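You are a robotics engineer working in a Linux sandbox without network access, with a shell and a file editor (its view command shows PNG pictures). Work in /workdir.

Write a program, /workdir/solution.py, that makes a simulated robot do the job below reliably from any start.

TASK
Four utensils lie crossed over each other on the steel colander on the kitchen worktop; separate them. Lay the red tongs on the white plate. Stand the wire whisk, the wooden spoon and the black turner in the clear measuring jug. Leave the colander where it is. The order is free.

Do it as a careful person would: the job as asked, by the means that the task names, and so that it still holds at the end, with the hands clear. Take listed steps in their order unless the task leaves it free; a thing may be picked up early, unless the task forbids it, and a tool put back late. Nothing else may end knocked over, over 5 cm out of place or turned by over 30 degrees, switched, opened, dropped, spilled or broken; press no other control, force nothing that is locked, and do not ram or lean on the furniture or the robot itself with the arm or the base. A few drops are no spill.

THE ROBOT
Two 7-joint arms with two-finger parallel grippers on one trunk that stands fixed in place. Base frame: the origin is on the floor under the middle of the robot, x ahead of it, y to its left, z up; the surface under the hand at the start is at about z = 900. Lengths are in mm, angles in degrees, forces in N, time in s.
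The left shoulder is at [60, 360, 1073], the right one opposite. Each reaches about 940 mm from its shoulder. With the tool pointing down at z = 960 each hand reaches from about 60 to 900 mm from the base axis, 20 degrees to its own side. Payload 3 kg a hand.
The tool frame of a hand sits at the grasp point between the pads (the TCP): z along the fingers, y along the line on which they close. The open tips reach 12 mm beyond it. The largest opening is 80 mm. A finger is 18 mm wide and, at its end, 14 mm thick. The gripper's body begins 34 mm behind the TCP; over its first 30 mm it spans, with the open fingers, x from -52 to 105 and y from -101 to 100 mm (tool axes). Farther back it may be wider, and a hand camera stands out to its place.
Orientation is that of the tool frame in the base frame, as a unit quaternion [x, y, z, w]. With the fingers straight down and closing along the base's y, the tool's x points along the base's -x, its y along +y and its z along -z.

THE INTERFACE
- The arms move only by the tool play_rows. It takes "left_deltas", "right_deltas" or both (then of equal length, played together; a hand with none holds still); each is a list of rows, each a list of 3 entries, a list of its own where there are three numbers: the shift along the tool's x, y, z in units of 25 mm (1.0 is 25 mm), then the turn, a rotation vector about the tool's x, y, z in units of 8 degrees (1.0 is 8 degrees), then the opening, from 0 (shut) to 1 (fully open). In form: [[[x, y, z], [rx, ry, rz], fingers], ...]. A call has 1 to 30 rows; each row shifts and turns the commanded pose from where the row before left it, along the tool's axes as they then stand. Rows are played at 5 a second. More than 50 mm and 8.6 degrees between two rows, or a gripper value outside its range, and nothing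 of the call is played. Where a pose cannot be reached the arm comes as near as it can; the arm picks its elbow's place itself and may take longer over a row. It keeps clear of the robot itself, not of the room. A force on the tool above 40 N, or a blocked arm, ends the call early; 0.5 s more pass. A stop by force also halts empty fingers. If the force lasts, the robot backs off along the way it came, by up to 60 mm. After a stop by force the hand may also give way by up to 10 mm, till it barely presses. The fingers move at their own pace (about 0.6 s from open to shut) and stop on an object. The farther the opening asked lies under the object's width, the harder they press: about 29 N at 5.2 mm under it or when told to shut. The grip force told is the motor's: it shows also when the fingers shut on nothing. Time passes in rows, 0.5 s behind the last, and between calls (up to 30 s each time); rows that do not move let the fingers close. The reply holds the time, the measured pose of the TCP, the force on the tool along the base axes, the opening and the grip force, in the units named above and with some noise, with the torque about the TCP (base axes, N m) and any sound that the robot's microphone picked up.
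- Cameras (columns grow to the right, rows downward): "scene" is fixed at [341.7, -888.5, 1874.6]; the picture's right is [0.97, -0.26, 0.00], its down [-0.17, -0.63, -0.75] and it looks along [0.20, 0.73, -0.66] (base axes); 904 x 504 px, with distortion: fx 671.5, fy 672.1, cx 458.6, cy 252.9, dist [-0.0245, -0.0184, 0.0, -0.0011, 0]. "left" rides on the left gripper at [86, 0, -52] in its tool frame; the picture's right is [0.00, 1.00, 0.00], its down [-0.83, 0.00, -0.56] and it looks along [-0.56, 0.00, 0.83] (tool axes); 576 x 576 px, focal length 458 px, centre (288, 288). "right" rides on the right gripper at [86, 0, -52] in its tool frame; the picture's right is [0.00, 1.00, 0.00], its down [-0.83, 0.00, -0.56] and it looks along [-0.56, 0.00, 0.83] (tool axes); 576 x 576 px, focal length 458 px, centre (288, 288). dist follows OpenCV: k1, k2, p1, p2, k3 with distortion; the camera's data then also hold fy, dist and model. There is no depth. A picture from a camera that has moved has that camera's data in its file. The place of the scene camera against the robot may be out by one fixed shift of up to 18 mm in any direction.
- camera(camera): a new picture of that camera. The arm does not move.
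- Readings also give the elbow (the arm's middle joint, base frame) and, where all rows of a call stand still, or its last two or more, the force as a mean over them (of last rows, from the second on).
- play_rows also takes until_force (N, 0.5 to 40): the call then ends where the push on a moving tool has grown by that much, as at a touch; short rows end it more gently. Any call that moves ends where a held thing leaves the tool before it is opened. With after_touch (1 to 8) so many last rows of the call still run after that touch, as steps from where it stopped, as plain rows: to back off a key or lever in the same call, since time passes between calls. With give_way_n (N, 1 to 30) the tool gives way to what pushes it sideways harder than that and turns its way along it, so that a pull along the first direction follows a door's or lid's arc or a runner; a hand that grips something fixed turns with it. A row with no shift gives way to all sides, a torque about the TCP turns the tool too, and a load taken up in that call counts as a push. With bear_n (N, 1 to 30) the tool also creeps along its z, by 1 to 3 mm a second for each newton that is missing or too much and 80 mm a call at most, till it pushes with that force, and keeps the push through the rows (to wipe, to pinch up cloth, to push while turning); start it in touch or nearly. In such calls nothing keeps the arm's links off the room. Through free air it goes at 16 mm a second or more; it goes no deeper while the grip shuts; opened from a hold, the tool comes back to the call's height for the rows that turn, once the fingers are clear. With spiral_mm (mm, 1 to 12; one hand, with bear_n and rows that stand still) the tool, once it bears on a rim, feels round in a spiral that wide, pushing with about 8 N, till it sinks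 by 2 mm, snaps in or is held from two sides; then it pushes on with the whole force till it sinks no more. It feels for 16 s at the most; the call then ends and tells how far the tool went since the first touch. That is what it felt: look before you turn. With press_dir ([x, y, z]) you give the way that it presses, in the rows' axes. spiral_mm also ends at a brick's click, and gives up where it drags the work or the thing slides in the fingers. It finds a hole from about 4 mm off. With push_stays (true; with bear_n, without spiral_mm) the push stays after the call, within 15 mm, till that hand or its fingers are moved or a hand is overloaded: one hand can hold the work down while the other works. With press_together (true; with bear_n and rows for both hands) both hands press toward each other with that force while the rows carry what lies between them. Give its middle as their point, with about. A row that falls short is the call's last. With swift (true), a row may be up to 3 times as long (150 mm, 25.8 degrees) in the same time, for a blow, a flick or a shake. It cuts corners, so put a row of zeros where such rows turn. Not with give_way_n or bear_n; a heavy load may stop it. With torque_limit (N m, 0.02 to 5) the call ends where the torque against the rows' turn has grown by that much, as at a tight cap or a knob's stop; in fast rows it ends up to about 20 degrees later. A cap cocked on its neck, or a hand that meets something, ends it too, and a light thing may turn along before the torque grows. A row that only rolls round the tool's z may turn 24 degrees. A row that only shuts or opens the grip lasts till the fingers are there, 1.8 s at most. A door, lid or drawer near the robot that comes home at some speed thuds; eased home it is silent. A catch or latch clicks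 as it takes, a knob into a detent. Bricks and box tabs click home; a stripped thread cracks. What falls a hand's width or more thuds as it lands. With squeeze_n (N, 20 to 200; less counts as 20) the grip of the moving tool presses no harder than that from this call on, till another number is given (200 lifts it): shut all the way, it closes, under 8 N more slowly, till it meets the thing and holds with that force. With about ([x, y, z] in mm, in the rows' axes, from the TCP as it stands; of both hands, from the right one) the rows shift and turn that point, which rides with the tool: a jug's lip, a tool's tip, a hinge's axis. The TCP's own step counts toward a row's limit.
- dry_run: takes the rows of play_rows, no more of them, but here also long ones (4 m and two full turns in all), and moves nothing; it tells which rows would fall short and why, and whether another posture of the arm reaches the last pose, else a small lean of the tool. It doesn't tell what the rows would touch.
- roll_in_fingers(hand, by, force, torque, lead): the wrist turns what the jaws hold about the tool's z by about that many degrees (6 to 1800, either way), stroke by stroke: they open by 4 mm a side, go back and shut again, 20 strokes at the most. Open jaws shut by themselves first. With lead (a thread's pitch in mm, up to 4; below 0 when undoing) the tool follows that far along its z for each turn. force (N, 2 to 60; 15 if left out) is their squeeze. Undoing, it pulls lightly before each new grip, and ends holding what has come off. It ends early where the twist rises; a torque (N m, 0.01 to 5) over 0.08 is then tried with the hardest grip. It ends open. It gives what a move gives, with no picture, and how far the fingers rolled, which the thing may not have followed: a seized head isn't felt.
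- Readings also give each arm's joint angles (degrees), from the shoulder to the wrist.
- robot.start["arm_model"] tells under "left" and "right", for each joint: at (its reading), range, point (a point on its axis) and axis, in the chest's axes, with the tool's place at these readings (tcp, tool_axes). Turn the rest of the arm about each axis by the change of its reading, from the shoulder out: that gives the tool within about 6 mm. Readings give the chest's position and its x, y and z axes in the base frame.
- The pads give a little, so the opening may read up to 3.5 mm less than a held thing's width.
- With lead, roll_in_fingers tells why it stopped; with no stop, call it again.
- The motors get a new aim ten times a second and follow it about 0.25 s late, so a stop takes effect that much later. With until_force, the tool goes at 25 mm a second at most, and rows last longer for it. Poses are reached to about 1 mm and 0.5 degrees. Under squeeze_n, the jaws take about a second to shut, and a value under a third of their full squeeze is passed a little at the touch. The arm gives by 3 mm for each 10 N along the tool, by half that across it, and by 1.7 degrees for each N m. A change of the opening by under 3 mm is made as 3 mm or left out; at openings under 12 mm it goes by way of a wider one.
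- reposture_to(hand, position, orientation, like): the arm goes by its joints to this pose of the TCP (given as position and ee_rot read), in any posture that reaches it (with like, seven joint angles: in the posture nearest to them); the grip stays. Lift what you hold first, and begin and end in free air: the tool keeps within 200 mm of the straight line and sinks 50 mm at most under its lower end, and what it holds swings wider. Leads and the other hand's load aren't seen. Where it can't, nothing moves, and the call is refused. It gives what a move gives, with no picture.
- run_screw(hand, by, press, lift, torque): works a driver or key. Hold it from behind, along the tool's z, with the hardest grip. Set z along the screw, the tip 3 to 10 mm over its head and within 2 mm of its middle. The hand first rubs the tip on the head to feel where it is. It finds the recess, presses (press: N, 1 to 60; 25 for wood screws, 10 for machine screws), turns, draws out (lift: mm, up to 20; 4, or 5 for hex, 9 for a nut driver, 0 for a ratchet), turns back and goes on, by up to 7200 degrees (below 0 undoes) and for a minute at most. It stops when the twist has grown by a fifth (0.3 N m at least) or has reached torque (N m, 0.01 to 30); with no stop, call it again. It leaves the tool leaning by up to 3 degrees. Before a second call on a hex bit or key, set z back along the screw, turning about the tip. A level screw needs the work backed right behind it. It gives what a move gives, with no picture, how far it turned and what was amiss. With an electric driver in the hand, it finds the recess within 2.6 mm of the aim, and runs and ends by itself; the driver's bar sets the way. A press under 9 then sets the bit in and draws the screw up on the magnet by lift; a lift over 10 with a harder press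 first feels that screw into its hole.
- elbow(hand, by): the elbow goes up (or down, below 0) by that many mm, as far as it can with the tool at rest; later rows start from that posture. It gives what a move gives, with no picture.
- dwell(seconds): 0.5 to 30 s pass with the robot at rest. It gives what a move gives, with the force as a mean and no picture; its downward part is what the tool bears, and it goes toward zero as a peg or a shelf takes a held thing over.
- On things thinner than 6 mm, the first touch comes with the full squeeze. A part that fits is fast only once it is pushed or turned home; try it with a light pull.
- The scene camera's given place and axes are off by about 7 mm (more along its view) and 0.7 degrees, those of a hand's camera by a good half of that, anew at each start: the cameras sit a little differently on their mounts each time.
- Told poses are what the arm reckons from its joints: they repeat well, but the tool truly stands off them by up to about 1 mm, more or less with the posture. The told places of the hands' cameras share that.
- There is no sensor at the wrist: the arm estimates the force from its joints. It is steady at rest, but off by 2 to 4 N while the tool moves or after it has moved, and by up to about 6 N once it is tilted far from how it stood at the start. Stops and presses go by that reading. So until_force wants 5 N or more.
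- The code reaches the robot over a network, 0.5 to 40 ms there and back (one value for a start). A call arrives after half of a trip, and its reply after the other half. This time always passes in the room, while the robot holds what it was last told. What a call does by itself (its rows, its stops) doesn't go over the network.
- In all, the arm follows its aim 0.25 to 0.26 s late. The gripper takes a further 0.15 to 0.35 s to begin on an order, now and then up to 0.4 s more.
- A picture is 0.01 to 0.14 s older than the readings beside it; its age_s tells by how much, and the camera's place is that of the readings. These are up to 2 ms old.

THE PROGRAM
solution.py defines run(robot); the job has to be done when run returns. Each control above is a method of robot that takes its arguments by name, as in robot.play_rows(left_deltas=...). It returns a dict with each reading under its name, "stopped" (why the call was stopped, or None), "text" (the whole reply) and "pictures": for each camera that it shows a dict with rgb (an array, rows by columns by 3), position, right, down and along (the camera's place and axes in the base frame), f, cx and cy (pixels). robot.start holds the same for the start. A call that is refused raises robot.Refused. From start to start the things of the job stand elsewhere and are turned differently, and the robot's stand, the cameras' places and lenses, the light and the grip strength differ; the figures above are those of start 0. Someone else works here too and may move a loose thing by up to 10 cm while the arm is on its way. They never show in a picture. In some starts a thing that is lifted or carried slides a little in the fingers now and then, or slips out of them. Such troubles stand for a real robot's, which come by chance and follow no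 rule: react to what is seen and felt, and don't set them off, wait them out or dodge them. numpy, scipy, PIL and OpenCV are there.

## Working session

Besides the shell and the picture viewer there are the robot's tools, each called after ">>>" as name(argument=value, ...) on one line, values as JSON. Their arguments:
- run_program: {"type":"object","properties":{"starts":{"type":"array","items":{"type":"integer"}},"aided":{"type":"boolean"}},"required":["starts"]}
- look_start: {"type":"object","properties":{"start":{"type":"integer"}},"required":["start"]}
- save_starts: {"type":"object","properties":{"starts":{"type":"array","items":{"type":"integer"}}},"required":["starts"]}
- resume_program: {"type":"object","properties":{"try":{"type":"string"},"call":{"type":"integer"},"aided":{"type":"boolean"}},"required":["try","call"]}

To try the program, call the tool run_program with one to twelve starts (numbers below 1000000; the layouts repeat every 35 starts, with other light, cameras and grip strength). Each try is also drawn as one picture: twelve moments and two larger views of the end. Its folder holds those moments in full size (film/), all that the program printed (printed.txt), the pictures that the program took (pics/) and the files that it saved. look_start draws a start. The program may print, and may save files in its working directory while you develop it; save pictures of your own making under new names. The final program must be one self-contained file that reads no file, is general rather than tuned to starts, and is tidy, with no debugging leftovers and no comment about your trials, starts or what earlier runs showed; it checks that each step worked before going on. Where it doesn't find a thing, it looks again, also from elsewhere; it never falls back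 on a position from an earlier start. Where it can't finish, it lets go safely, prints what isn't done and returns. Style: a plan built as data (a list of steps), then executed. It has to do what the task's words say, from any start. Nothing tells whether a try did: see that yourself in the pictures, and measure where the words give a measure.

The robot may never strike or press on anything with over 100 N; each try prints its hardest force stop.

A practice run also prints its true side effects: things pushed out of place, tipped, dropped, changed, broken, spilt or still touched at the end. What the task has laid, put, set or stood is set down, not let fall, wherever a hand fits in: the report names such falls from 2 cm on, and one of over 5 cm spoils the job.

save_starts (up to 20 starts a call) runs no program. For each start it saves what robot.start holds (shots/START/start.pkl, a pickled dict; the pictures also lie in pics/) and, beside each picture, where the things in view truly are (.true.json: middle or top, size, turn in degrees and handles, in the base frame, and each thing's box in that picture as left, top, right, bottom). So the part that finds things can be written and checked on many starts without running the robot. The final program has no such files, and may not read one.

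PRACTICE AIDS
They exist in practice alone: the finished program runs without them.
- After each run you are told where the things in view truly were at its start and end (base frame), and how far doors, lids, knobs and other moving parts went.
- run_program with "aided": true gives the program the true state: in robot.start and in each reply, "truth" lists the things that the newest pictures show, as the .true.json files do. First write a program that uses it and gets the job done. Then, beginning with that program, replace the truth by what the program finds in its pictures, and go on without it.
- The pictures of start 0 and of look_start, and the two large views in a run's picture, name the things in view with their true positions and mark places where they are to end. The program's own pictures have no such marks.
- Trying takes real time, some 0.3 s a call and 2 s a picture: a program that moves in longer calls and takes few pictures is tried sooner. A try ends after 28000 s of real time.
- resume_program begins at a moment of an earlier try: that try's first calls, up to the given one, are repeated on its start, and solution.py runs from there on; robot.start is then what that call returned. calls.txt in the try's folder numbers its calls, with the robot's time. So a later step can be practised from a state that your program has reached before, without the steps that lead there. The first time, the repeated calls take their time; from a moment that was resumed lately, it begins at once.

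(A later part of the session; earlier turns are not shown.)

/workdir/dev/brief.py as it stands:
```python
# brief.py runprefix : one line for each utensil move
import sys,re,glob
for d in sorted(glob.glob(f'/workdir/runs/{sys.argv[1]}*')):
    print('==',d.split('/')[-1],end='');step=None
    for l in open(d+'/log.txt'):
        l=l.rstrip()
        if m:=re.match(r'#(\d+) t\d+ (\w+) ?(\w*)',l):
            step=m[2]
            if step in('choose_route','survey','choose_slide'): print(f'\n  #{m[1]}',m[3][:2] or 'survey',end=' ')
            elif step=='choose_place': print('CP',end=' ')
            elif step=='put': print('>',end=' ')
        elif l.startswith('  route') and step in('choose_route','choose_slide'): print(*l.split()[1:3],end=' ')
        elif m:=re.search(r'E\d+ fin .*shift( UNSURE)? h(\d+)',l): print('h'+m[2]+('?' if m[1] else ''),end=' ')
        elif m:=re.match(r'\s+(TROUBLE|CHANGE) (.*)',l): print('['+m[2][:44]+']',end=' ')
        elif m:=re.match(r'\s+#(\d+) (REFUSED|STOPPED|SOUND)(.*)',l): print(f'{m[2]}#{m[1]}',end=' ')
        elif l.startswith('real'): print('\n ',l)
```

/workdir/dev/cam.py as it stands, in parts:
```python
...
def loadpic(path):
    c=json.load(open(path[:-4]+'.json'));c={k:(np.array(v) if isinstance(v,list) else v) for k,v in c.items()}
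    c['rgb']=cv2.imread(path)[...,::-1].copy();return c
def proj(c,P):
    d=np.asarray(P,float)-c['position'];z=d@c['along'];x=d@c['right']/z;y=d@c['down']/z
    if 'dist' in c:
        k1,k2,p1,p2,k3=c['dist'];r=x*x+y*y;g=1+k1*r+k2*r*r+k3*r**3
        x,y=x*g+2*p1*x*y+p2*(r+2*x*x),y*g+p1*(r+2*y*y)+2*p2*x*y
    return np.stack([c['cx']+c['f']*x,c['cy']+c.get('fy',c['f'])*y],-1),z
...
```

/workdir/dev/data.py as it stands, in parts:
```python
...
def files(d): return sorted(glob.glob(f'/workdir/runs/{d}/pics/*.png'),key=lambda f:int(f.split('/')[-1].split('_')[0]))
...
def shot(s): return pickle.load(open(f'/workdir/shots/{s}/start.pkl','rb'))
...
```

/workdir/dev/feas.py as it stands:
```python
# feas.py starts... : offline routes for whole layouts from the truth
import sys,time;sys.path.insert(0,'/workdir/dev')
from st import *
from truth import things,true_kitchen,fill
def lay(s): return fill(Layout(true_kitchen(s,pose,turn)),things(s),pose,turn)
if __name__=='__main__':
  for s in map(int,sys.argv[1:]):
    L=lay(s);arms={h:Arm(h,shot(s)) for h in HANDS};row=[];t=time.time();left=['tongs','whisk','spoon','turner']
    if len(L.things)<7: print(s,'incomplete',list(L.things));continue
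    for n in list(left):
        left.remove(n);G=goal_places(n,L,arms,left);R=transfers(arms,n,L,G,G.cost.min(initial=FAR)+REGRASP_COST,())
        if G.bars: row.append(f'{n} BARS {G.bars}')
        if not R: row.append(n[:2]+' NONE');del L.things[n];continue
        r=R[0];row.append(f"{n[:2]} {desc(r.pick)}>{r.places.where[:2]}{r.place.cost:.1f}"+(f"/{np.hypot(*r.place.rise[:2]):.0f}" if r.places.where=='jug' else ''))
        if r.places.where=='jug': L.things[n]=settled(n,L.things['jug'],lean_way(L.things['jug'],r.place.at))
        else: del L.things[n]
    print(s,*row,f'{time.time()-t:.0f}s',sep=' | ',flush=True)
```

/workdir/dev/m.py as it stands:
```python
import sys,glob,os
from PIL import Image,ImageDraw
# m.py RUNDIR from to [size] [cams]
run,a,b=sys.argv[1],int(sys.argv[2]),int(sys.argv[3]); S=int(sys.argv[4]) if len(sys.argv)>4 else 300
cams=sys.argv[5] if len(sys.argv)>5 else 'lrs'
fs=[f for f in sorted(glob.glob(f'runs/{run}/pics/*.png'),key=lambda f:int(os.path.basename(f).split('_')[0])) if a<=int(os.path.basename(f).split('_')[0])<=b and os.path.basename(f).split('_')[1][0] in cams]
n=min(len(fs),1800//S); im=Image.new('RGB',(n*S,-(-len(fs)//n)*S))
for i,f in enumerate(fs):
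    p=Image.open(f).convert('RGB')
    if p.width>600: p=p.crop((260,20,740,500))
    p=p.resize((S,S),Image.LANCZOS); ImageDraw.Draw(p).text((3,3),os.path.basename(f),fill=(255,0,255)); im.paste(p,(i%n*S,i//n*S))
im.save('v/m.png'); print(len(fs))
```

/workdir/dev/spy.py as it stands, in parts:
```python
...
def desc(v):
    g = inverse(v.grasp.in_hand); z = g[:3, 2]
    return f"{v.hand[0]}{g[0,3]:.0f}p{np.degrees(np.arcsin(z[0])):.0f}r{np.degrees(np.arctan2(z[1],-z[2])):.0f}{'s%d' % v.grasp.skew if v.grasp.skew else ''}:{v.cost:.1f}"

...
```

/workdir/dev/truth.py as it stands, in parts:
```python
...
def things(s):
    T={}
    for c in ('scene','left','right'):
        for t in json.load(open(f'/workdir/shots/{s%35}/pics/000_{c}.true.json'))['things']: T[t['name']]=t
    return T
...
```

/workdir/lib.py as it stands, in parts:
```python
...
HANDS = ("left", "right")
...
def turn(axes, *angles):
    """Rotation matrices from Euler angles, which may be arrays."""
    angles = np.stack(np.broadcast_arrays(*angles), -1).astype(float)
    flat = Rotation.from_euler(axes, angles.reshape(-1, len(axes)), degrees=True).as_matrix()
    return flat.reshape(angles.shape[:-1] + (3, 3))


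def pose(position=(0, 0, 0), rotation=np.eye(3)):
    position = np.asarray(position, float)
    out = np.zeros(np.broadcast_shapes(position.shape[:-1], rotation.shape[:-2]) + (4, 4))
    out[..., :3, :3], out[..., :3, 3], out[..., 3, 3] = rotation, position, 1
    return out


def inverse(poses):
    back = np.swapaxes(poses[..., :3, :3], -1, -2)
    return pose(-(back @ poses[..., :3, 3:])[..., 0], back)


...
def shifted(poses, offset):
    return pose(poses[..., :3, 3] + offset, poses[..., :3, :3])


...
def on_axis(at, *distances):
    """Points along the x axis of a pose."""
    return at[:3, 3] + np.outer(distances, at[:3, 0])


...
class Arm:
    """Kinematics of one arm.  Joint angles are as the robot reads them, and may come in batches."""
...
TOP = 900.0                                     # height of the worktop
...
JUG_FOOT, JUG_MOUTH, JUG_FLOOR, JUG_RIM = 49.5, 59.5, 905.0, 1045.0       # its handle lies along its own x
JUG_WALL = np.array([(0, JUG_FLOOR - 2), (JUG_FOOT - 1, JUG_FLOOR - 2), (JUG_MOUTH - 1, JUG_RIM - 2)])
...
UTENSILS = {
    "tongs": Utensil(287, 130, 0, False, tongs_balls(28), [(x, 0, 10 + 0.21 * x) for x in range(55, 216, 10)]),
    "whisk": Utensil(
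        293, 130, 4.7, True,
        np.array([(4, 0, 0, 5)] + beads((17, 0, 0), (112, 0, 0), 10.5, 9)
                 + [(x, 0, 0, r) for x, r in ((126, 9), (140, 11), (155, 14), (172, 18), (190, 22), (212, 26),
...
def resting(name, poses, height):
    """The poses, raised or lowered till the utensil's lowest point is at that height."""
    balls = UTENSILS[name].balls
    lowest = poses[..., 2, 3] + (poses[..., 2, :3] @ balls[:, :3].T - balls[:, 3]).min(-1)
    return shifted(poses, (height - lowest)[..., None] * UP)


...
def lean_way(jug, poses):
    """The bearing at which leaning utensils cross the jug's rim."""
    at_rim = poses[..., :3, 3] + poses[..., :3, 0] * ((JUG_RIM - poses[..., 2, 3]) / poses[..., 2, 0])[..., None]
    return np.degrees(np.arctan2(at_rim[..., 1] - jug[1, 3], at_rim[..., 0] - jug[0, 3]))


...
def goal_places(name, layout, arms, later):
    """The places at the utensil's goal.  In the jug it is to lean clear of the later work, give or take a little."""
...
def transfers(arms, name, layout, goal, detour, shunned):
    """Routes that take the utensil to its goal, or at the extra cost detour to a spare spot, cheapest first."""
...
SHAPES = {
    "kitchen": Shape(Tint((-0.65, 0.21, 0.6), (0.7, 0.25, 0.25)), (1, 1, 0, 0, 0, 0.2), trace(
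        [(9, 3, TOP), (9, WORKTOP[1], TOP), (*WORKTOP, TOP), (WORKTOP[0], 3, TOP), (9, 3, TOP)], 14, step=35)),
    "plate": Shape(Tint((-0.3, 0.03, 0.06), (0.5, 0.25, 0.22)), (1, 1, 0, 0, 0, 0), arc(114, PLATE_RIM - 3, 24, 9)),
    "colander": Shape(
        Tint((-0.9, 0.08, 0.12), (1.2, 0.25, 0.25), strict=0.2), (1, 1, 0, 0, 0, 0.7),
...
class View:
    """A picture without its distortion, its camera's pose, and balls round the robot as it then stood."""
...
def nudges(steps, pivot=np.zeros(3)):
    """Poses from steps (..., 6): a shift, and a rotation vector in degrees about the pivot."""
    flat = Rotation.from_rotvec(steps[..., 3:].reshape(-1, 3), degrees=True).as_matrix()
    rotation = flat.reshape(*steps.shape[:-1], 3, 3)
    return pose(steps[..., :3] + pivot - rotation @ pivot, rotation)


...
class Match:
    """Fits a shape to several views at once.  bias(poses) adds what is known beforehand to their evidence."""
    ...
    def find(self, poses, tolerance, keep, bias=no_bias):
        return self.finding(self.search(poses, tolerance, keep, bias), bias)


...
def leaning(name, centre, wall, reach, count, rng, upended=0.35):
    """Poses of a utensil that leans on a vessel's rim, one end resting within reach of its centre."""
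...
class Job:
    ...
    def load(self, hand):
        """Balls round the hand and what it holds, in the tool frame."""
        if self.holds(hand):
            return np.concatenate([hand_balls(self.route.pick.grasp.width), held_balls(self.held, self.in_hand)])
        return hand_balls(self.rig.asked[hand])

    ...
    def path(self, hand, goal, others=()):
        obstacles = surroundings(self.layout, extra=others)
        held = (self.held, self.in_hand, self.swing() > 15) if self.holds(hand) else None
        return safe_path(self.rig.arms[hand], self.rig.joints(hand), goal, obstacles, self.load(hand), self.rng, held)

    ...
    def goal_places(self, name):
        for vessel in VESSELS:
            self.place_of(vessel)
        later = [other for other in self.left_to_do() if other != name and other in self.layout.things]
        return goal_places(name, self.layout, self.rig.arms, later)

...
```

```bash
cd /workdir; export OMP_NUM_THREADS=1 OPENBLAS_NUM_THREADS=1; cat > /tmp/t14.py <<'EOF'
import sys,time;sys.path.insert(0,'/workdir/dev')
from feas import *
s=1014%35
L=lay(s);arms={h:Arm(h,shot(s)) for h in HANDS}
print({k:v[:3,3] for k,v in L.things.items()}, L.kitchen[:3,3])
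del L.things['tongs']
jug=L.things['jug']
class R: pass
from cam import loadpic
def views(names):
    out=[]
    for n in names:
        p=loadpic(f'/workdir/runs/027_start1014/pics/{n}.png');cam=pose(p['position'],np.column_stack([p['right'],p['down'],p['along']]))
        out.append(View(n.split('_')[1],p,cam))
    return out
V=views(['260_left','261_right','252_right','288_left','271_left'])
rng=np.random.default_rng(0)
for n in ('whisk','turner'):
    m=Match(SHAPES[n],V,rng);f=m.find(leaning(n,jug[:3,3],JUG_WALL,JUG_FOOT-6,15000,rng,0),8,200);L.things[n]=f.at
    print(n,f.quality,on_axis(f.at,0,140,UTENSILS[n].length/2,UTENSILS[n].length)-jug[:3,3], on_axis(f.at,UTENSILS[n].length/2))
L.things['spoon']=resting('spoon',pose((779,-565,0),turn('z',140))@pose((-150,0,0)),TOP)
pickle.dump(L,open('/tmp/L14.pkl','wb'))
G=goal_places('spoon',L,arms,[]);print(len(G.cost),np.sort(G.cost)[:20],np.unique(np.round(lean_way(jug,G.poses)/15)*15,return_counts=True))
Rr=transfers(arms,'spoon',L,G,999,())
for r in Rr[:5]: print(desc(r.pick),r.places.where,r.place.cost)
EOF
python3 /tmp/t14.py
```

```text
{'colander': array([ 879., -114.,    0.]), 'jug': array([ 674., -200.,    0.]), 'plate': array([730., 195.,   0.]), 'tongs': array([ 718.8, -171.5, 1053.4]), 'whisk': array([ 726.1,  -59.9, 1029.6]), 'spoon': array([ 943. , -258.6, 1031. ]), 'turner': array([ 855.5, -279.7, 1033. ])} [1180.  332.    0.]
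whisk 0.38745695 [[  13.1   46.6  913.1]
 [  -2.7  -28.2 1030.3]
 [  -3.4  -31.7 1035.8]
 [ -19.9 -110.  1158.4]] [[ 670.6 -231.7 1035.8]]
turner 0.34939948 [[ -21.9  -32.   907.5]
 [  -0.8   51.5 1017.9]
 [   2.7   65.5 1036.4]
 [  27.4  163.  1165.3]] [[ 676.7 -134.5 1036.4]]
256 [2.4 2.4 2.4 2.4 2.4 2.4 2.4 2.4 2.4 2.4 2.4 2.4 2.4 2.4 2.4 2.4 2.4 2.4 2.4 2.4] (array([-150.,  -60.,  -45.,  -30.,    0.,   15.,   30.,   45.,   60.,   75.,  120.]), array([14,  2, 24, 24, 24, 24, 24, 48, 24, 24, 24]))
r201p0r0:2.7 jug 5.674613003712787
r201p0r0:2.7 jug 5.688844642188093
r202p-10r0:3.2 jug 5.345369669292497
r181p0r0:2.5 jug 6.103774996063446
r181p0r0:2.5 jug 6.135758370142386
```

```bash
cd /workdir; export OMP_NUM_THREADS=1 OPENBLAS_NUM_THREADS=1; cat > /tmp/t14b.py <<'EOF'
import sys,time,copy;sys.path.insert(0,'/workdir/dev')
from feas import *
s=1014%35
L0=pickle.load(open('/tmp/L14.pkl','rb'));arms={h:Arm(h,shot(s)) for h in HANDS}
rng=np.random.default_rng(0)
for k in range(14):
    L=copy.deepcopy(L0)
    for n in ('whisk','turner'): L.things[n]=L.things[n]@nudges(rng.normal(size=6)*(3,4,4,0,2,2),np.array([150,0,0.]))
    L.things['jug']=shifted(L.things['jug'],rng.normal(size=3)*(2,2,0))
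    G=goal_places('spoon',L,arms,[]);Rr=transfers(arms,'spoon',L,G,999,())
    print(len(G.cost),G.cost.min(initial=99).round(1),[(desc(r.pick),r.places.where,round(r.place.cost,1)) for r in Rr[:1]],flush=True)
EOF
python3 /tmp/t14b.py > /tmp/o14.txt & 
grep -n "" runs/027_start1013/calls.txt | awk '{printf "%s:%s:%s ", NR,$2,substr($4,1,3)}' | cut -c1-3000; python3 dev/m.py 027_start1013 0 400 200 s; wait; cat /tmp/o14.txt
```

```text
1:0.8:cam 2:0.9:cam 3:1.0:cam 4:10.7:rep 5:11.8:rep 6:12.9:rep 7:14.6:rep 8:16.5:rep 9:18.4:rep 10:18.4:cam 11:18.5:cam 12:20.6:rep 13:22.4:rep 14:22.5:cam 15:53.6:pla 16:57.3:rep 17:59.2:rep 18:61.1:rep 19:62.5:rep 20:63.9:rep 21:66.5:rep 22:66.6:cam 23:66.6:cam 24:66.7:cam 25:71.2:pla 26:73.4:rep 27:75.3:rep 28:78.0:rep 29:79.5:rep 30:80.3:rep 31:81.4:rep 32:82.6:rep 33:82.6:cam 34:82.7:cam 35:84.9:rep 36:86.9:rep 37:86.9:cam 38:117.8:rep 39:119.0:rep 40:119.0:cam 41:119.1:cam 42:139.5:pla 43:141.5:rep 44:154.9:rep 45:156.1:rep 46:157.3:rep 47:158.6:rep 48:160.0:rep 49:161.4:rep 50:161.4:cam 51:161.5:cam 52:161.6:cam 53:166.6:pla 54:168.6:pla 55:170.4:pla 56:172.1:pla 57:172.9:pla 58:172.9:cam 59:173.0:cam 60:173.0:cam 61:175.6:rep 62:176.9:rep 63:176.9:cam 64:181.7:pla 65:181.8:cam 66:181.8:cam 67:181.9:cam 68:198.7:rep 69:200.2:rep 70:201.3:rep 71:202.3:rep 72:203.5:rep 73:204.8:rep 74:222.6:rep 75:224.3:rep 76:226.0:rep 77:227.7:rep 78:227.7:cam 79:227.8:cam 80:227.9:cam 81:231.9:rep 82:233.1:rep 83:234.7:rep 84:235.7:rep 85:237.1:rep 86:238.0:rep 87:238.1:cam 88:243.5:pla 89:256.3:rep 90:257.6:rep 91:258.7:rep 92:259.6:rep 93:260.9:rep 94:262.5:rep 95:263.2:rep 96:264.0:rep 97:264.9:rep 98:265.7:rep 99:266.5:rep 100:266.5:cam 101:266.6:cam 102:266.6:cam 103:298.1:rep 104:299.7:rep 105:300.9:rep 106:302.0:rep 107:303.2:rep 108:304.9:rep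 109:306.8:rep 110:308.3:rep 111:309.9:rep 112:311.9:rep 113:312.9:rep 114:314.0:rep 115:314.8:rep 116:315.6:rep 117:315.6:cam 118:319.8:pla 119:322.9:pla 120:322.9:cam 121:323.0:cam 122:323.1:cam 123:354.4:rep 124:355.9:rep 125:357.2:rep 126:358.5:rep 127:359.9:rep 128:361.1:rep 129:362.3:rep 130:363.7:rep 131:365.0:rep 132:365.1:cam 133:369.8:pla 134:373.6:pla 135:373.6:cam 136:373.7:cam 137:373.8:cam 138:405.4:rep 139:406.9:rep 140:408.1:rep 141:409.5:rep 142:410.9:rep 143:412.6:rep 144:414.4:rep 145:414.4:cam 146:419.5:pla 147:421.4:pla 148:421.4:cam 149:421.5:cam 150:421.6:cam 151:427.6:rep 152:429.2:rep 153:429.2:cam 154:429.3:cam 155:429.4:cam 156:437.4:pla 157:442.8:rep 158:444.0:rep 159:445.2:rep 160:446.2:rep 161:447.1:rep 162:448.3:rep 163:464.1:rep 164:466.1:rep 165:467.3:rep 166:469.4:rep 167:470.8:rep 168:472.3:rep 169:473.9:rep 170:475.2:rep 171:477.4:rep 172:479.0:rep 173:481.3:rep 174:481.3:cam 175:481.4:cam 176:481.5:cam 177:487.4:pla 178:489.5:pla 179:491.2:pla 180:492.9:pla 181:494.9:pla 182:494.9:cam 183:494.9:cam 184:495.0:cam 185:502.5:rep 186:505.2:rep 187:507.6:rep 188:510.6:rep 189:513.0:rep 190:514.6:rep 191:514.6:cam 192:514.7:cam 193:514.8:cam 194:519.4:pla 195:521.0:pla 196:521.0:cam 197:521.1:cam 198:521.2:cam 199:525.9:pla 200:527.9:pla 201:529.4:pla 202:531.3:pla 203:531.3:cam 204:531.4:cam 205:531.5:cam 206:537.5:rep 207:539.3:rep 208:539.3:cam 209:539.4:cam 210:539.5:cam 211:550.8:pla 212:553.3:rep 213:554.5:rep 214:555.4:rep 215:556.7:rep 216:558.1:rep 217:561.0:rep 218:562.5:rep 219:563.9:rep 220:565.5:rep 221:567.1:rep 222:568.1:rep 223:568.1:cam 224:568.2:cam 225:568.2:ca
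33
188 2.5 [('r202p-10r0:3.2', 'jug', np.float64(4.1))]
195 2.4 [('r201p0r0:2.7', 'jug', np.float64(4.7))]
303 2.4 [('r201p0r0:2.7', 'jug', np.float64(5.3))]
248 2.4 [('r201p0r0:2.7', 'jug', np.float64(6.2))]
114 2.5 [('r202p-10r0:3.2', 'jug', np.float64(7.9))]
175 2.4 [('r201p0r0:2.7', 'jug', np.float64(5.8))]
430 1.5 [('r181p0r0:2.5', 'jug', np.float64(4.2))]
268 2.4 [('r201p0r0:2.7', 'jug', np.float64(4.8))]
409 1.4 [('r201p0r0:2.7', 'jug', np.float64(5.8))]
220 2.4 [('r202p-10r0:3.2', 'jug', np.float64(6.8))]
339 1.7 [('r201p0r0:2.7', 'jug', np.float64(5.4))]
313 1.5 [('r161p0r0:2.5', 'spare spot', np.float64(1.5))]
204 1.9 [('r202p-10r0:3.2', 'jug', np.float64(3.0))]
266 2.4 [('r181p0r0:2.5', 'jug', np.float64(3.8))]
```

View /workdir/v/m.png

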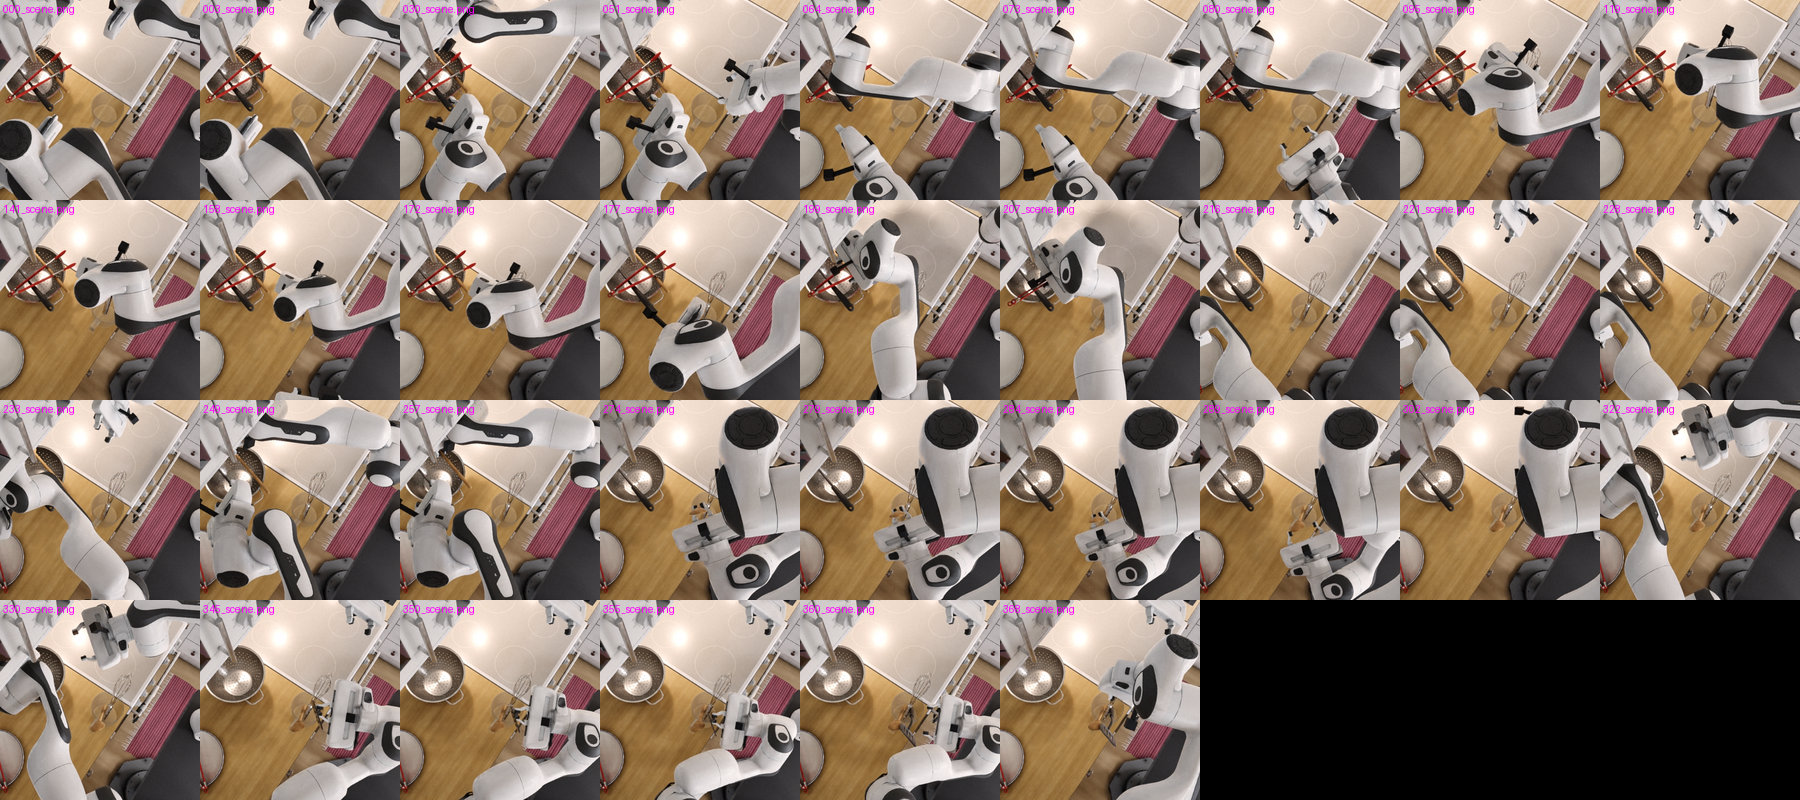

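```bash
cd /workdir; export OMP_NUM_THREADS=1 OPENBLAS_NUM_THREADS=1; python3 dev/m.py 027_start1013 0 66 300; cat > /tmp/tools.py <<'EOF'
import sys;sys.path.insert(0,'/workdir/dev')
from feas import *
from cam import loadpic
import os
run,a,b=sys.argv[1],int(sys.argv[2]),int(sys.argv[3])
S=shot(0);M={}
for h in HANDS:
    p=S['pictures'][h];M[h]=inverse(pose(S[h+'_position'],Rotation.from_quat(S[h+'_ee_rot']).as_matrix()))@pose(p['position'],np.column_stack([p['right'],p['down'],p['along']]))
for f in files(run):
    n,c=os.path.basename(f)[:-4].split('_')
    if a<=int(n)<=b and c!='scene':
        p=json.load(open(f[:-4]+'.json'));T=pose(p['position'],np.column_stack([p['right'],p['down'],p['along']]))@inverse(M[c])
        print(n,c,T[:3,3],'z',(T[:3,2]*100).round(),'x',(T[:3,0]*100).round(),'y',(T[:3,1]*100).round())
EOF
python3 /tmp/tools.py 027_start1010 116 170; python3 /tmp/tools.py 027_start1013 0 66;  python3 dev/brief.py 025_start65
```

```text
20
118 left [ 745.9  -18.3 1235.8] z [ 58. -68. -46.] x [-64. -72.  27.] y [-51.  14. -85.]
119 right [ 914.  -239.2 1107.4] z [ 47.  23. -85.] x [ 15. -97. -18.] y [-87.  -4. -50.]
126 left [ 746.   -17.9 1235.8] z [ 58. -68. -46.] x [-64. -72.  27.] y [-51.  14. -85.]
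127 right [ 927.6 -233.  1107.6] z [ 47.  24. -85.] x [ 15. -97. -19.] y [-87.  -4. -49.]
131 left [ 811.3    7.8 1136.1] z [ 84. -45. -30.] x [51. 84. 17.] y [ 17. -29.  94.]
133 left [ 811.3    8.3 1135.4] z [ 84. -45. -30.] x [51. 84. 17.] y [ 17. -30.  94.]
134 right [ 921.2 -234.1 1126.9] z [ 47.  24. -85.] x [ 15. -97. -19.] y [-87.  -4. -49.]
151 left [ 464.1    0.1 1295.6] z [ 24. -60. -76.] x [-51.  59. -63.] y [ 82.  54. -17.]
152 right [ 607.2 -356.2 1294. ] z [-11. -38. -92.] x [-23. -89.  40.] y [-97.  25.   1.]
157 left [ 432.6 -222.5 1139.4] z [ 86. -49.  12.] x [-32. -36.  87.] y [-39. -79. -47.]
167 left [ 472.4  -85.  1304.1] z [ 68. -68. -28.] x [45.  8. 89.] y [-58. -73.  36.]
168 right [ 605.1 -367.7 1297.6] z [  8.  20. -98.] x [-26. -94. -21.] y [-96.  27.  -2.]
000 left [ 521.9  210.1 1279.2] z [  -0.    0. -100.] x [-100.   -0.    0.] y [ -0. 100.   0.]
000 right [ 553.9 -278.6 1258.5] z [  -0.    0. -100.] x [-100.   -0.    0.] y [ -0. 100.   0.]
001 left [ 521.9  210.1 1279.2] z [  -0.    0. -100.] x [-100.   -0.    0.] y [ -0. 100.   0.]
002 right [ 553.9 -278.6 1258.5] z [  -0.    0. -100.] x [-100.   -0.    0.] y [ -0. 100.   0.]
012 left [ 603.9  209.9 1142.7] z [ 18.  65. -74.] x [-33.  75.  58.] y [92. 14. 36.]
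013 right [ 597.6 -155.5 1176.6] z [ 67.  68. -28.] x [-8. 45. 89.] y [ 73. -58.  36.]
017 left [ 599.4   84.2 1185.7] z [ 87. -33. -37.] x [49. 45. 75.] y [ -8. -83.  55.]
028 left [ 599.6   84.3 1185.7] z [ 87. -33. -37.] x [49. 45. 75.] y [ -8. -83.  55.]
029 right [ 767.6  -51.7 1174.6] z [ 17.  72. -68.] x [98. -5. 19.] y [ 10. -69. -71.]
041 left [ 669.1  110.2 1133.9] z [ 76.  15. -63.] x [ 65. -12.  75.] y [  3. -98. -18.]
042 right [ 651.6 -140.4 1233.4] z [ 72.  30. -62.] x [ 69. -43.  59.] y [ -9. -85. -52.]
046 left [ 600.2   82.7 1185.6] z [ 87. -32. -37.] x [48. 45. 75.] y [ -7. -83.  55.]
050 right [ 431.4 -123.2 1175. ] z [ 65.  35. -68.] x [73. -4. 68.] y [ 21. -94. -28.]
062 left [ 548.   159.3 1226. ] z [ 93. -21. -30.] x [27. 95. 17.] y [ 25. -24.  94.]
063 right [ 801.   -98.9 1105. ] z [ 26. -36. -89.] x [-26. -92.  30.] y [-93.  16. -34.]
== 025_start65
  #3 survey 
  #11 to r155p-30r0:0.4 plate h16 > h16 h16 
  #56 wh [it is hard to reach the whisk] r155p-30r0:0.4 plate 
  #56 sp r181p30r0:0.3 colander 
  #82 survey 
  #92 wh r175p0r50:1.9 spare h2 > h3 h4 [the whisk was laid down for a new grasp] 
  #139 wh r202p0r40:1.4 jug h8? h8? h7 > CP h2 h2 h1 
  #196 sp r180p10r30:2.7 jug h1 > h2 h2 h2 
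  #251 tu r141p20r0:0.1 spare h2 > h4 h4 [the turner was laid down for a new grasp] 
  #300 tu r201p0r0:0.5 jug h2 > h3 h3 h3 
  real 2840 cpu 471
```

View /workdir/v/m.png

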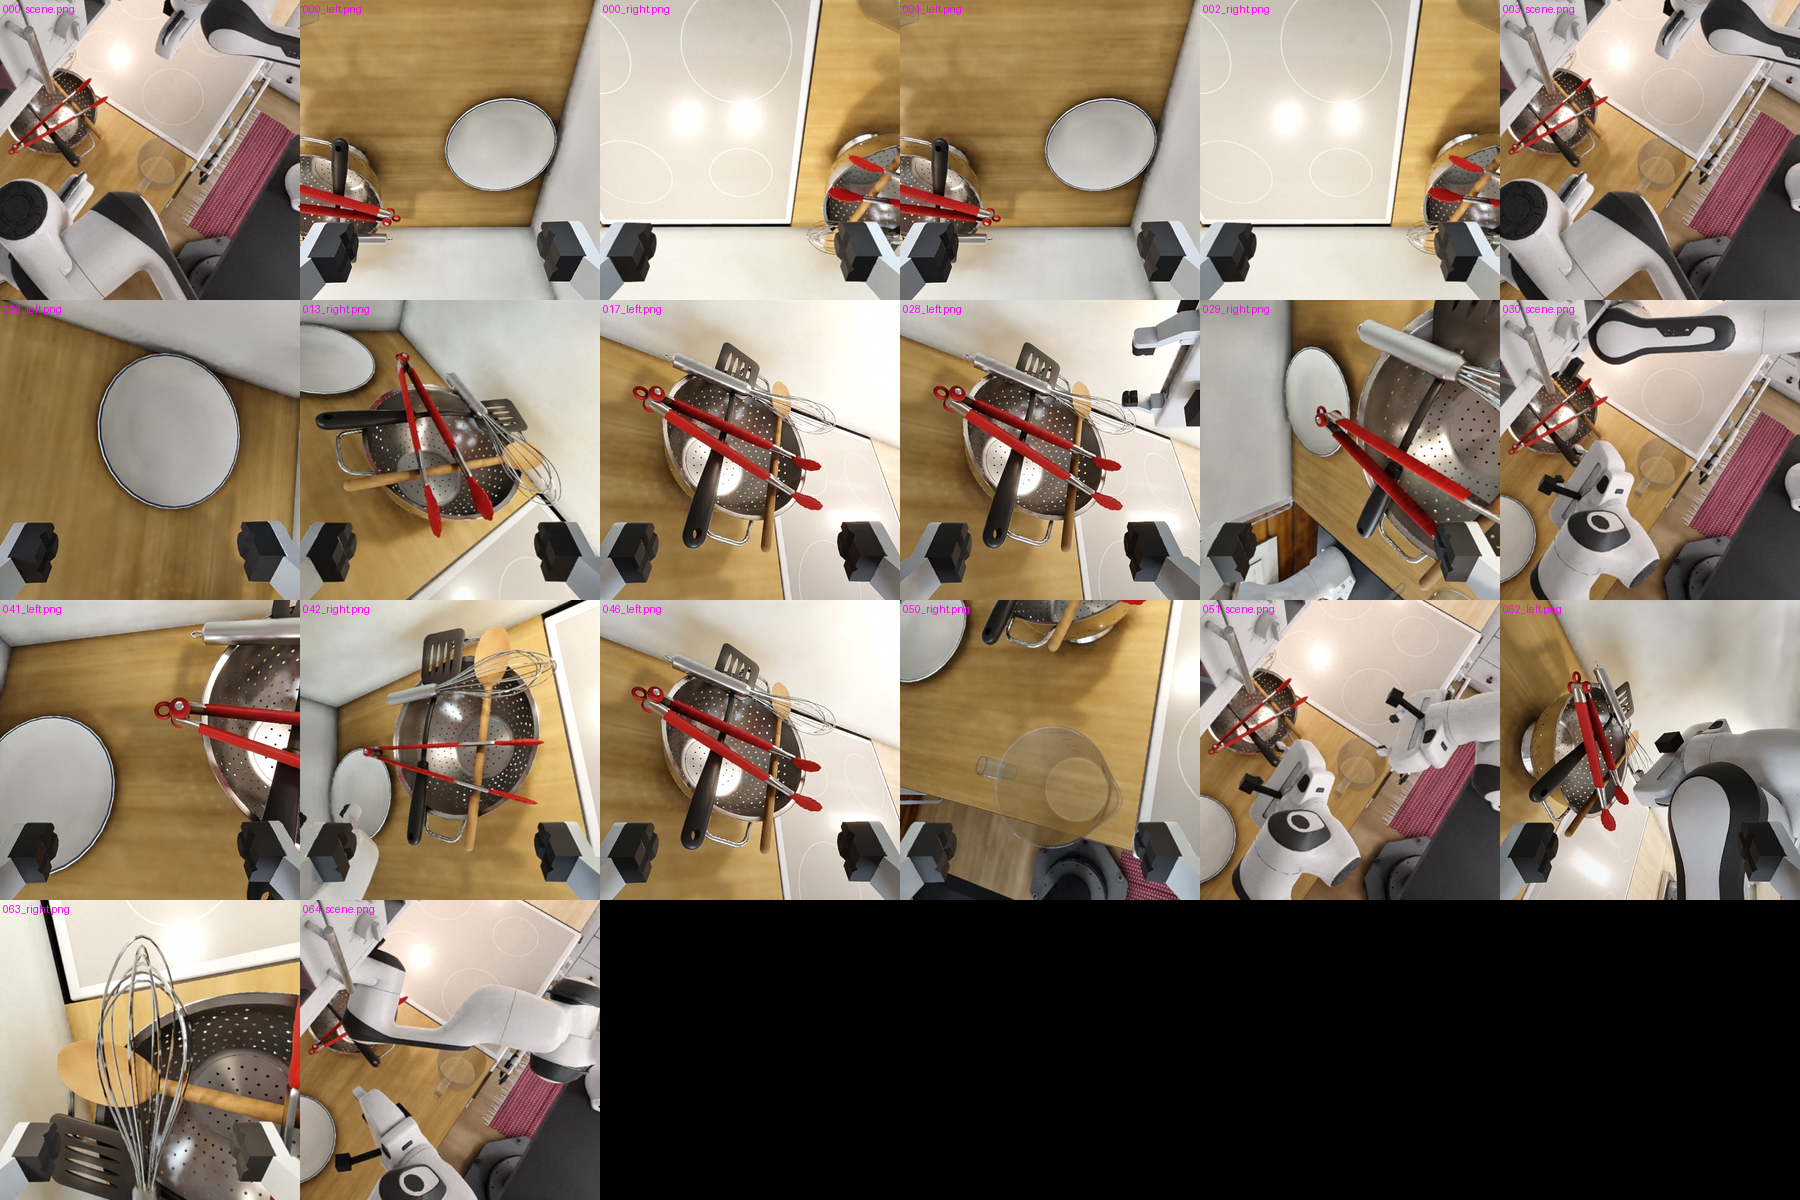

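>>> save_starts(starts=[1013,1037,1010,1014])

```text
shots/1013: start.pkl, pics/000_scene.true.json, pics/000_right.true.json, pics/000_left.true.json
shots/1037: start.pkl, pics/000_scene.true.json, pics/000_right.true.json, pics/000_left.true.json
shots/1010: start.pkl, pics/000_scene.true.json, pics/000_right.true.json, pics/000_left.true.json
shots/1014: start.pkl, pics/000_scene.true.json, pics/000_right.true.json, pics/000_left.true.json
```

```bash
cd /workdir; cat src/p6_views.py
```

```text
# ---------------------------------------------------------------------------------- outlines

def trace(corners, reach=0.0, weight=1.0, step=14.0):
    """A line through corners (x, y, z, three half axes, angle), cut into short pieces.

    A corner is that point of its ellipsoid which, to the eye, stands out farthest at that angle from the shape's axis.
    Colours are compared reach mm to either side of the line.  The thing lies on the line's right.
    """
    corners = np.array([(*corner, 0, 0, 0, 0)[:7] for corner in corners], float)
    change = np.diff(corners, axis=0)
    counts = np.maximum(np.linalg.norm(change[:, :3], axis=1) / step, np.abs(change[:, 6]) / 24)
    rows = np.concatenate([np.linspace(a, b, max(round(count), 1), endpoint=False)
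                           for a, b, count in zip(corners, corners[1:], counts)] + [corners[-1:]])
    return np.column_stack([rows, np.full(len(rows), reach), weight * (np.arange(len(rows)) < len(rows) - 1)])


def both_sides(corners, *options, **more):
    """A line, and its mirror image about the shape's axis."""
    line = trace(corners, *options, **more)
    back = line[::-1] * [1, -1, 1, 1, 1, 1, -1, 1, 1]
    back[:, 8] = line[:, 8]
    return np.concatenate([line, back])


def arc(radius, height, count, *options, start=180, end=0):
    return both_sides(radius * heading(np.linspace(start, end, count + 1)) + height * UP, *options, step=np.inf)


@dataclass
class Tint:
    """A colour in hues, how much it varies, and how small a step toward it counts in full."""
    colour: tuple
    spread: tuple
    step: float = 1.0
    strict: float = 0.5     # what it costs if the thing is not of this colour


class Shape:
    """How a thing looks.  freedom: the shifts and turns, in its own frame, that move its outline by about 1 mm."""

    def __init__(self, tint, freedom, *lines, axis=(1, 0, 0)):
        rows = np.concatenate(lines).astype(np.float32)
        self.tint, self.freedom, self.axis = tint, np.array(freedom, float), np.array(axis, np.float32)
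        self.centres, self.radii, self.angles = rows[:, :3], rows[:, 3:6], np.radians(rows[:, 6:7])
        self.reach, self.weights = rows[:-1, 7], rows[:-1, 8] / rows[:, 8].sum()
        side = np.where(self.radii.any(1), rows[:, 6], rows[:, 1] - rows[:, 1].mean())
        self.sides = np.column_stack([side[:-1] + side[1:] > 0, side[:-1] + side[1:] <= 0]).astype(np.float32)
        self.middle = (self.centres.min(0) + self.centres.max(0)) / 2

    def seen_from(self, eyes):
        """The corners as each eye sees them, and how squarely it does."""
        sight = unit(self.centres - eyes[:, None])
        lengthwise = sight @ self.axis
        way = (np.cos(self.angles) * (self.axis - lengthwise[..., None] * sight)
               + np.sin(self.angles) * (sight @ np.cross(self.axis, np.eye(3, dtype=np.float32))))
        square = np.where(self.radii.any(1), np.minimum(4 * (1 - lengthwise ** 2), 1), 1)
        return self.centres + self.radii * unit(self.radii * way), square


def tongs_shape(spread):
    def arm(x, side, *rest):
        return (x, side * (4.0 + spread * (x - 18) / 255), 0, *rest)

    lines = [both_sides([(13, 0, 0, 8, 8, 3, 180), (13, 0, 0, 8, 8, 3, 120)], 1.5)]
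    for s in (-1, 1):
        for sense in (1, -1):
            lines += [trace([arm(x, s, *radii, sense * angle) for x, *radii, angle in corners][::sense], reach, step=21)
                      for reach, corners in (
                          (2, [(44, 0, 2.5, 9.5, 90), (190, 0, 2, 9.5, 90)]),
                          (0, [(191, 0, 1.5, 7, 90), (232, 0, 1.5, 6, 90)]),
                          (2.5, [(259, 28, 4, 15, angle) for angle in (130, 105, 90, 75, 50, 0)]))]
    return Shape(Tint((-1.35, 1.2, 0.72), (0.6, 0.3, 0.35)), (1.4, 1, 1, 1.5, 0.5, 0.5), *lines)


def whisk_shape(tinted):
    """The handle mirrors what is round it, so its colour is worth heeding only to tell it from other things."""
    def balloon(share, weight):
        return both_sides([(x, 0, 0, long * share ** 0.3, share * r, share * r, angle) for x, long, r, angle in (
            (130, 0, 5.5, 90), (152, 0, 10, 90), (180, 0, 18, 90), (204, 0, 24, 90), (230, 53, 27, 93),
            (230, 53, 27, 78), (230, 53, 27, 60), (230, 53, 27, 36))], 0, weight)

    return Shape(
        Tint((-0.35, 0.04, 0.06), (0.9, 0.25, 0.22), strict=0.3), (1.4, 1, 1, 0, 0.5, 0.5),
        both_sides([(11, 0, 0, 1, 10, 10, 180), (11, 0, 0, 1, 10, 10, 90), (117, 0, 0, 0, 10, 10, 90)],
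                   3 * tinted, step=10),
        both_sides([(117, 0, 0, 5, 10, 10, 90), (117, 0, 0, 5, 10, 10, 45)], 2 * tinted),
        balloon(1, 1), balloon(0.55, 0.4))


BLACK = Tint((-1.7, 0.08, 0.1), (0.5, 0.22, 0.25))
PAD_LINES = ([(2.5, 40, 12.3), (6, 40, 12.2), (8.5, 49.5, 10.5), (8.5, 49.6, -4.8)],
             [(8.5, 49.6, -4.8), (8.5, 40.2, -4.8)],
             [(-7.9, 40, 5.9), (-7.7, 40, 9.1), (-5.6, 40, 11.6), (-1.6, 40, 12.2)],
             [(8.5, 48.3, -5), (-8.4, 48.2, -5), (-8.4, 40.1, -4.8), (-8.1, 40, 1.5)])
PADS = Shape(BLACK, (1, 1, 1, 0, 0, 0),
             *[both_sides(line, reach, step=2.2) for line, reach in zip(PAD_LINES, (0.8, 0, 0.8, 0.8))])
SHAPES = {
    "kitchen": Shape(Tint((-0.65, 0.21, 0.6), (0.7, 0.25, 0.25)), (1, 1, 0, 0, 0, 0.2), trace(
        [(9, 3, TOP), (9, WORKTOP[1], TOP), (*WORKTOP, TOP), (WORKTOP[0], 3, TOP), (9, 3, TOP)], 14, step=35)),
    "plate": Shape(Tint((-0.3, 0.03, 0.06), (0.5, 0.25, 0.22)), (1, 1, 0, 0, 0, 0), arc(114, PLATE_RIM - 3, 24, 9)),
    "colander": Shape(
        Tint((-0.9, 0.08, 0.12), (1.2, 0.25, 0.25), strict=0.2), (1, 1, 0, 0, 0, 0.7),
        arc(119.5, 1024, 24, 5), arc(113, 1024, 20, 0, 0.7),
        *[both_sides([(s * x, y, 1022) for x, y in ((120, 30), (136, 29), (144, 24), (146, 14), (146, 0))], step=8)
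          for s in (-1, 1)], axis=UP),
    "jug": Shape(
        Tint((-0.4, 0.0, 0.0), (2.0, 0.3, 0.3), step=0.3, strict=0), (1, 1, 0, 0, 0, 1.2),
        arc(59, JUG_RIM, 15, 4, start=140), both_sides([(-72, 0, 1044), (-69, 8, 1044), (-46, 37, 1045)], 4, step=10),
        arc(48, TOP + 3, 12, 4), both_sides([(0, 0, 908, 50, 50, 0, 90), (0, 0, 1030, 58, 58, 0, 90)], 4),
        both_sides([(62, 10, 1039), (82, 10, 1037), (94, 10, 1022), (96, 9, 930)], 0, 0.7), axis=UP),
    "tongs": tongs_shape(27),
    "whisk": whisk_shape(tinted=True),
    "spoon": Shape(
        Tint((-0.8, 0.42, 0.6), (0.7, 0.2, 0.3), step=0.5), (1.4, 1, 1, 3, 0.5, 0.5),
        both_sides([(5, 0, 0, 5, 6.3, 6.3, 180), (5, 0, 0, 5, 6.3, 6.3, 90), (214, 0, 0, 0, 6.3, 6.3, 90)], 3),
        both_sides([(258, 0, 1.5, 41, 24, 5, angle) for angle in (145, 125, 110, 97, 84, 70, 52, 28, 0)], 3)),
    "turner": Shape(
        BLACK, (1.4, 1, 1, 2, 0.5, 0.5),
        both_sides([(10, 0, 0, 12, 12, 6, 180), (10, 0, 0, 12, 12, 6, 90),
                    (55, 0, 1, 0, 11.5, 7, 90), (119, 0, 2, 0, 9, 6, 90)], 3),
        both_sides([(123, 0, 3.5, 0, 4.7, 2.5, 90), (160, 0, 5, 0, 4.7, 2.5, 90), (192, 0, 3, 0, 4.7, 2.5, 90),
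                    (220, 0, -3, 0, 4.7, 2.5, 90)], 2),
        both_sides([(224, 7, -7), (228, 20, -7), (248, 32, -6), (270, 36, -5),
                    (316, 37, -2), (325, 28, -2), (325, 0, -2)], 3)),
}
HELD_SHAPES = {**SHAPES, "tongs": tongs_shape(1), "whisk": whisk_shape(tinted=False)}


# ---------------------------------------------------------------------------------- pictures

def blurred(image, sigma):
    return cv2.GaussianBlur(image, (0, 0), sigma)


def sample(image, spots):
    """The image's values at spots (n, m), given as column + 1j * row; 0 outside."""
    spots = np.ascontiguousarray(spots, np.complex64)
    return cv2.remap(image, spots.view(np.float32).reshape(*spots.shape, 2), None, cv2.INTER_LINEAR)


def hues(rgb):
    """Lightness, redness and yellowness, on scales that a camera's gains only shift."""
    mix = np.array([(0.3, 0.45, 0.25), (1, -1, 0), (0.5, 0.5, -1)], np.float32)
    return np.log((rgb.astype(np.float32) + 20) / 275) @ mix.T


def thin_edges(colours):
    """Edges one pixel wide, as vectors: their strength, up to 1, at twice their angle."""
    smooth = blurred(colours, 0.8)
    run = cv2.Sobel(smooth, -1, 0, 1, scale=1 / 8) - 1j * cv2.Sobel(smooth, -1, 1, 0, scale=1 / 8)
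    double = (run * run).sum(-1)
    power = np.abs(double) + 1e-9
    rows, columns = np.indices(power.shape)
    across = 1j * np.sqrt(double / power)
    crest = np.all([power >= sample(power, columns + 1j * rows + side * across) for side in (-1, 1)], 0)
    edges = 1.4 * crest * double / (power + blurred(power, 3) + 0.008 ** 2 + 6 * np.median(power))
    return np.dstack([edges.real, edges.imag]).astype(np.float32)


class View:
    """A picture without its distortion, its camera's pose, and balls round the robot as it then stood."""

    def __init__(self, name, picture, camera, robot=np.zeros((0, 4))):
        self.name, self.camera, self.robot, self.focal = name, camera, robot, picture["f"]
        self.centre = complex(picture["cx"] - 0.5, picture["cy"] - 0.5)
        rgb = np.asarray(picture["rgb"])
        if picture.get("dist") is not None:
            lens, plain = (np.array([(self.focal, 0, self.centre.real), (0, fy, self.centre.imag), (0, 0, 1)])
                           for fy in (picture.get("fy", self.focal), self.focal))
            source = cv2.initUndistortRectifyMap(lens, np.array(picture["dist"]), None, plain,
                                                 rgb.shape[1::-1], cv2.CV_32FC1)
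            rgb = cv2.remap(rgb, *source, cv2.INTER_CUBIC, borderMode=cv2.BORDER_REPLICATE)
        self.rgb, self.colours, self.edges = rgb, blurred(hues(rgb), 0.7), thin_edges(hues(rgb))
        self.glare = cv2.erode(cv2.inRange(rgb, (251, 201, 0), (255, 255, 255)), np.ones((9, 9), np.uint8)) > 0
        self.maps = {}

    def edges_at(self, spots, sigma):
        """The edges within about sigma pixels of the spots."""
        if sigma not in self.maps:
            wide = blurred(self.edges, sigma) * np.float32(sigma * 2.5)
            size = np.linalg.norm(wide, axis=-1, keepdims=True) + 1e-6
            self.maps[sigma] = (1000 * wide * np.tanh(size) / size).astype(np.int16)
        return sample(self.maps[sigma], spots) / np.float32(1000)

    def distance_at(self, spots, tint, sigma):
        """How far the colour at the spots is from the tint."""
        if (tint.colour, sigma) not in self.maps:
            off = (self.colours - np.float32(tint.colour)) / np.float32(tint.spread)
            distance = blurred(np.minimum(np.sqrt(dot(off, off)), 4), sigma / 2)
            self.maps[tint.colour, sigma] = cv2.convertScaleAbs(distance * 60)
        return sample(self.maps[tint.colour, sigma], spots) / np.float32(60)

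    def project(self, seen):
        """The spots and depths of points given in the camera's frame."""
        depth = np.maximum(seen[..., 2], 1)
        return self.centre + (seen[..., 0] + 1j * seen[..., 1]) * (self.focal / depth), depth

    def cover(self, balls, kitchen):
        """For each pixel, the depth at which the furniture, the robot and these balls begin to hide things."""
        balls = np.concatenate([self.robot, balls])
        spots, depths = self.project(apply(inverse(self.camera), balls[:, :3]))
        image = np.full(self.rgb.shape[:2], 9999, np.float32)
        for i in np.argsort(-depths):
            if depths[i] > balls[i, 3] and abs(spots[i]) < 9999:
                cv2.circle(image, (round(spots[i].real), round(spots[i].imag)),
                           round(self.focal * balls[i, 3] / depths[i]), float(depths[i]), -1)
        if kitchen is not None:
            rows, columns = np.mgrid[4:image.shape[0]:8, 4:image.shape[1]:8]
            offsets = (columns + 1j * rows - self.centre) / self.focal
            sights = np.dstack([offsets.real, offsets.imag, np.ones(offsets.shape)])
            depths = free_sight(kitchen, self.camera[:3, 3], sights @ self.camera[:3, :3].T).astype(np.float32)
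            image = np.minimum(image, cv2.resize(depths, image.shape[::-1], interpolation=cv2.INTER_LINEAR))
        image[self.glare] = 0
        return image

    def pieces(self, shape, poses):
        """The pieces of the shape's outline at each pose: their spots, directions, depths and weights."""
        local = (inverse(self.camera) @ poses).astype(np.float32)
        corners, square = shape.seen_from(-(local[:, None, :3, 3] @ local[:, :3, :3])[:, 0])
        spots, depth = self.project(corners @ np.swapaxes(local[:, :3, :3], 1, 2) + local[:, None, :3, 3])
        run = np.diff(spots, axis=1)
        return spots[:, :-1] + run / 2, run / (np.abs(run) + 1e-6), depth[:, 1:], square[:, 1:] * shape.weights

    def evidence(self, shape, poses, tolerance, cover):
        """For each pose and each side of the outline: how well the picture bears it out, and how much of it it shows.

        Both come to 1 at most for the two sides together; what is far away counts less.
        """
        spots, run, depth, weight = self.pieces(shape, poses)
        weight *= ((sample(cover, spots) > depth) & (depth > 40)) * np.minimum(500 / depth, 1)
        sigma = 1.7 * 2 ** (min(round(np.log2(1 + (tolerance * self.focal / np.median(depth[::7]) / 1.7) ** 2)), 6) / 2)
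        edge, double = self.edges_at(spots, sigma), run * run
        edge = edge[..., 0] * double.real + edge[..., 1] * double.imag
        inward = 1j * run * np.maximum(shape.reach * self.focal / depth, np.float32(0.7 * sigma))
        inside, outside = (self.distance_at(spots + side * inward, shape.tint, sigma) for side in (1, -1))
        colour = np.tanh((outside - inside) / shape.tint.step) / 2 - shape.tint.strict * np.clip(inside - 1.3, 0, 1)
        return np.array([weight * np.where(shape.reach > 0, edge / 2 + colour, edge), weight]) @ shape.sides


def nudges(steps, pivot=np.zeros(3)):
    """Poses from steps (..., 6): a shift, and a rotation vector in degrees about the pivot."""
    flat = Rotation.from_rotvec(steps[..., 3:].reshape(-1, 3), degrees=True).as_matrix()
    rotation = flat.reshape(*steps.shape[:-1], 3, 3)
    return pose(steps[..., :3] + pivot - rotation @ pivot, rotation)


def climb(rate, spread, rng, rounds=12, count=150):
    """The step for which rate(steps) is highest, sought by drawing steps ever closer round the best."""
    middle, scatter = np.zeros(len(spread)), np.diag(spread)
    for _ in range(rounds):
        steps = middle + rng.normal(size=(count, len(scatter))) @ scatter
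        best = steps[np.argsort(-rate(steps))[:count // 7]]
        middle, scatter = best.mean(0), (best - middle) / len(best) ** 0.5
    return middle
```

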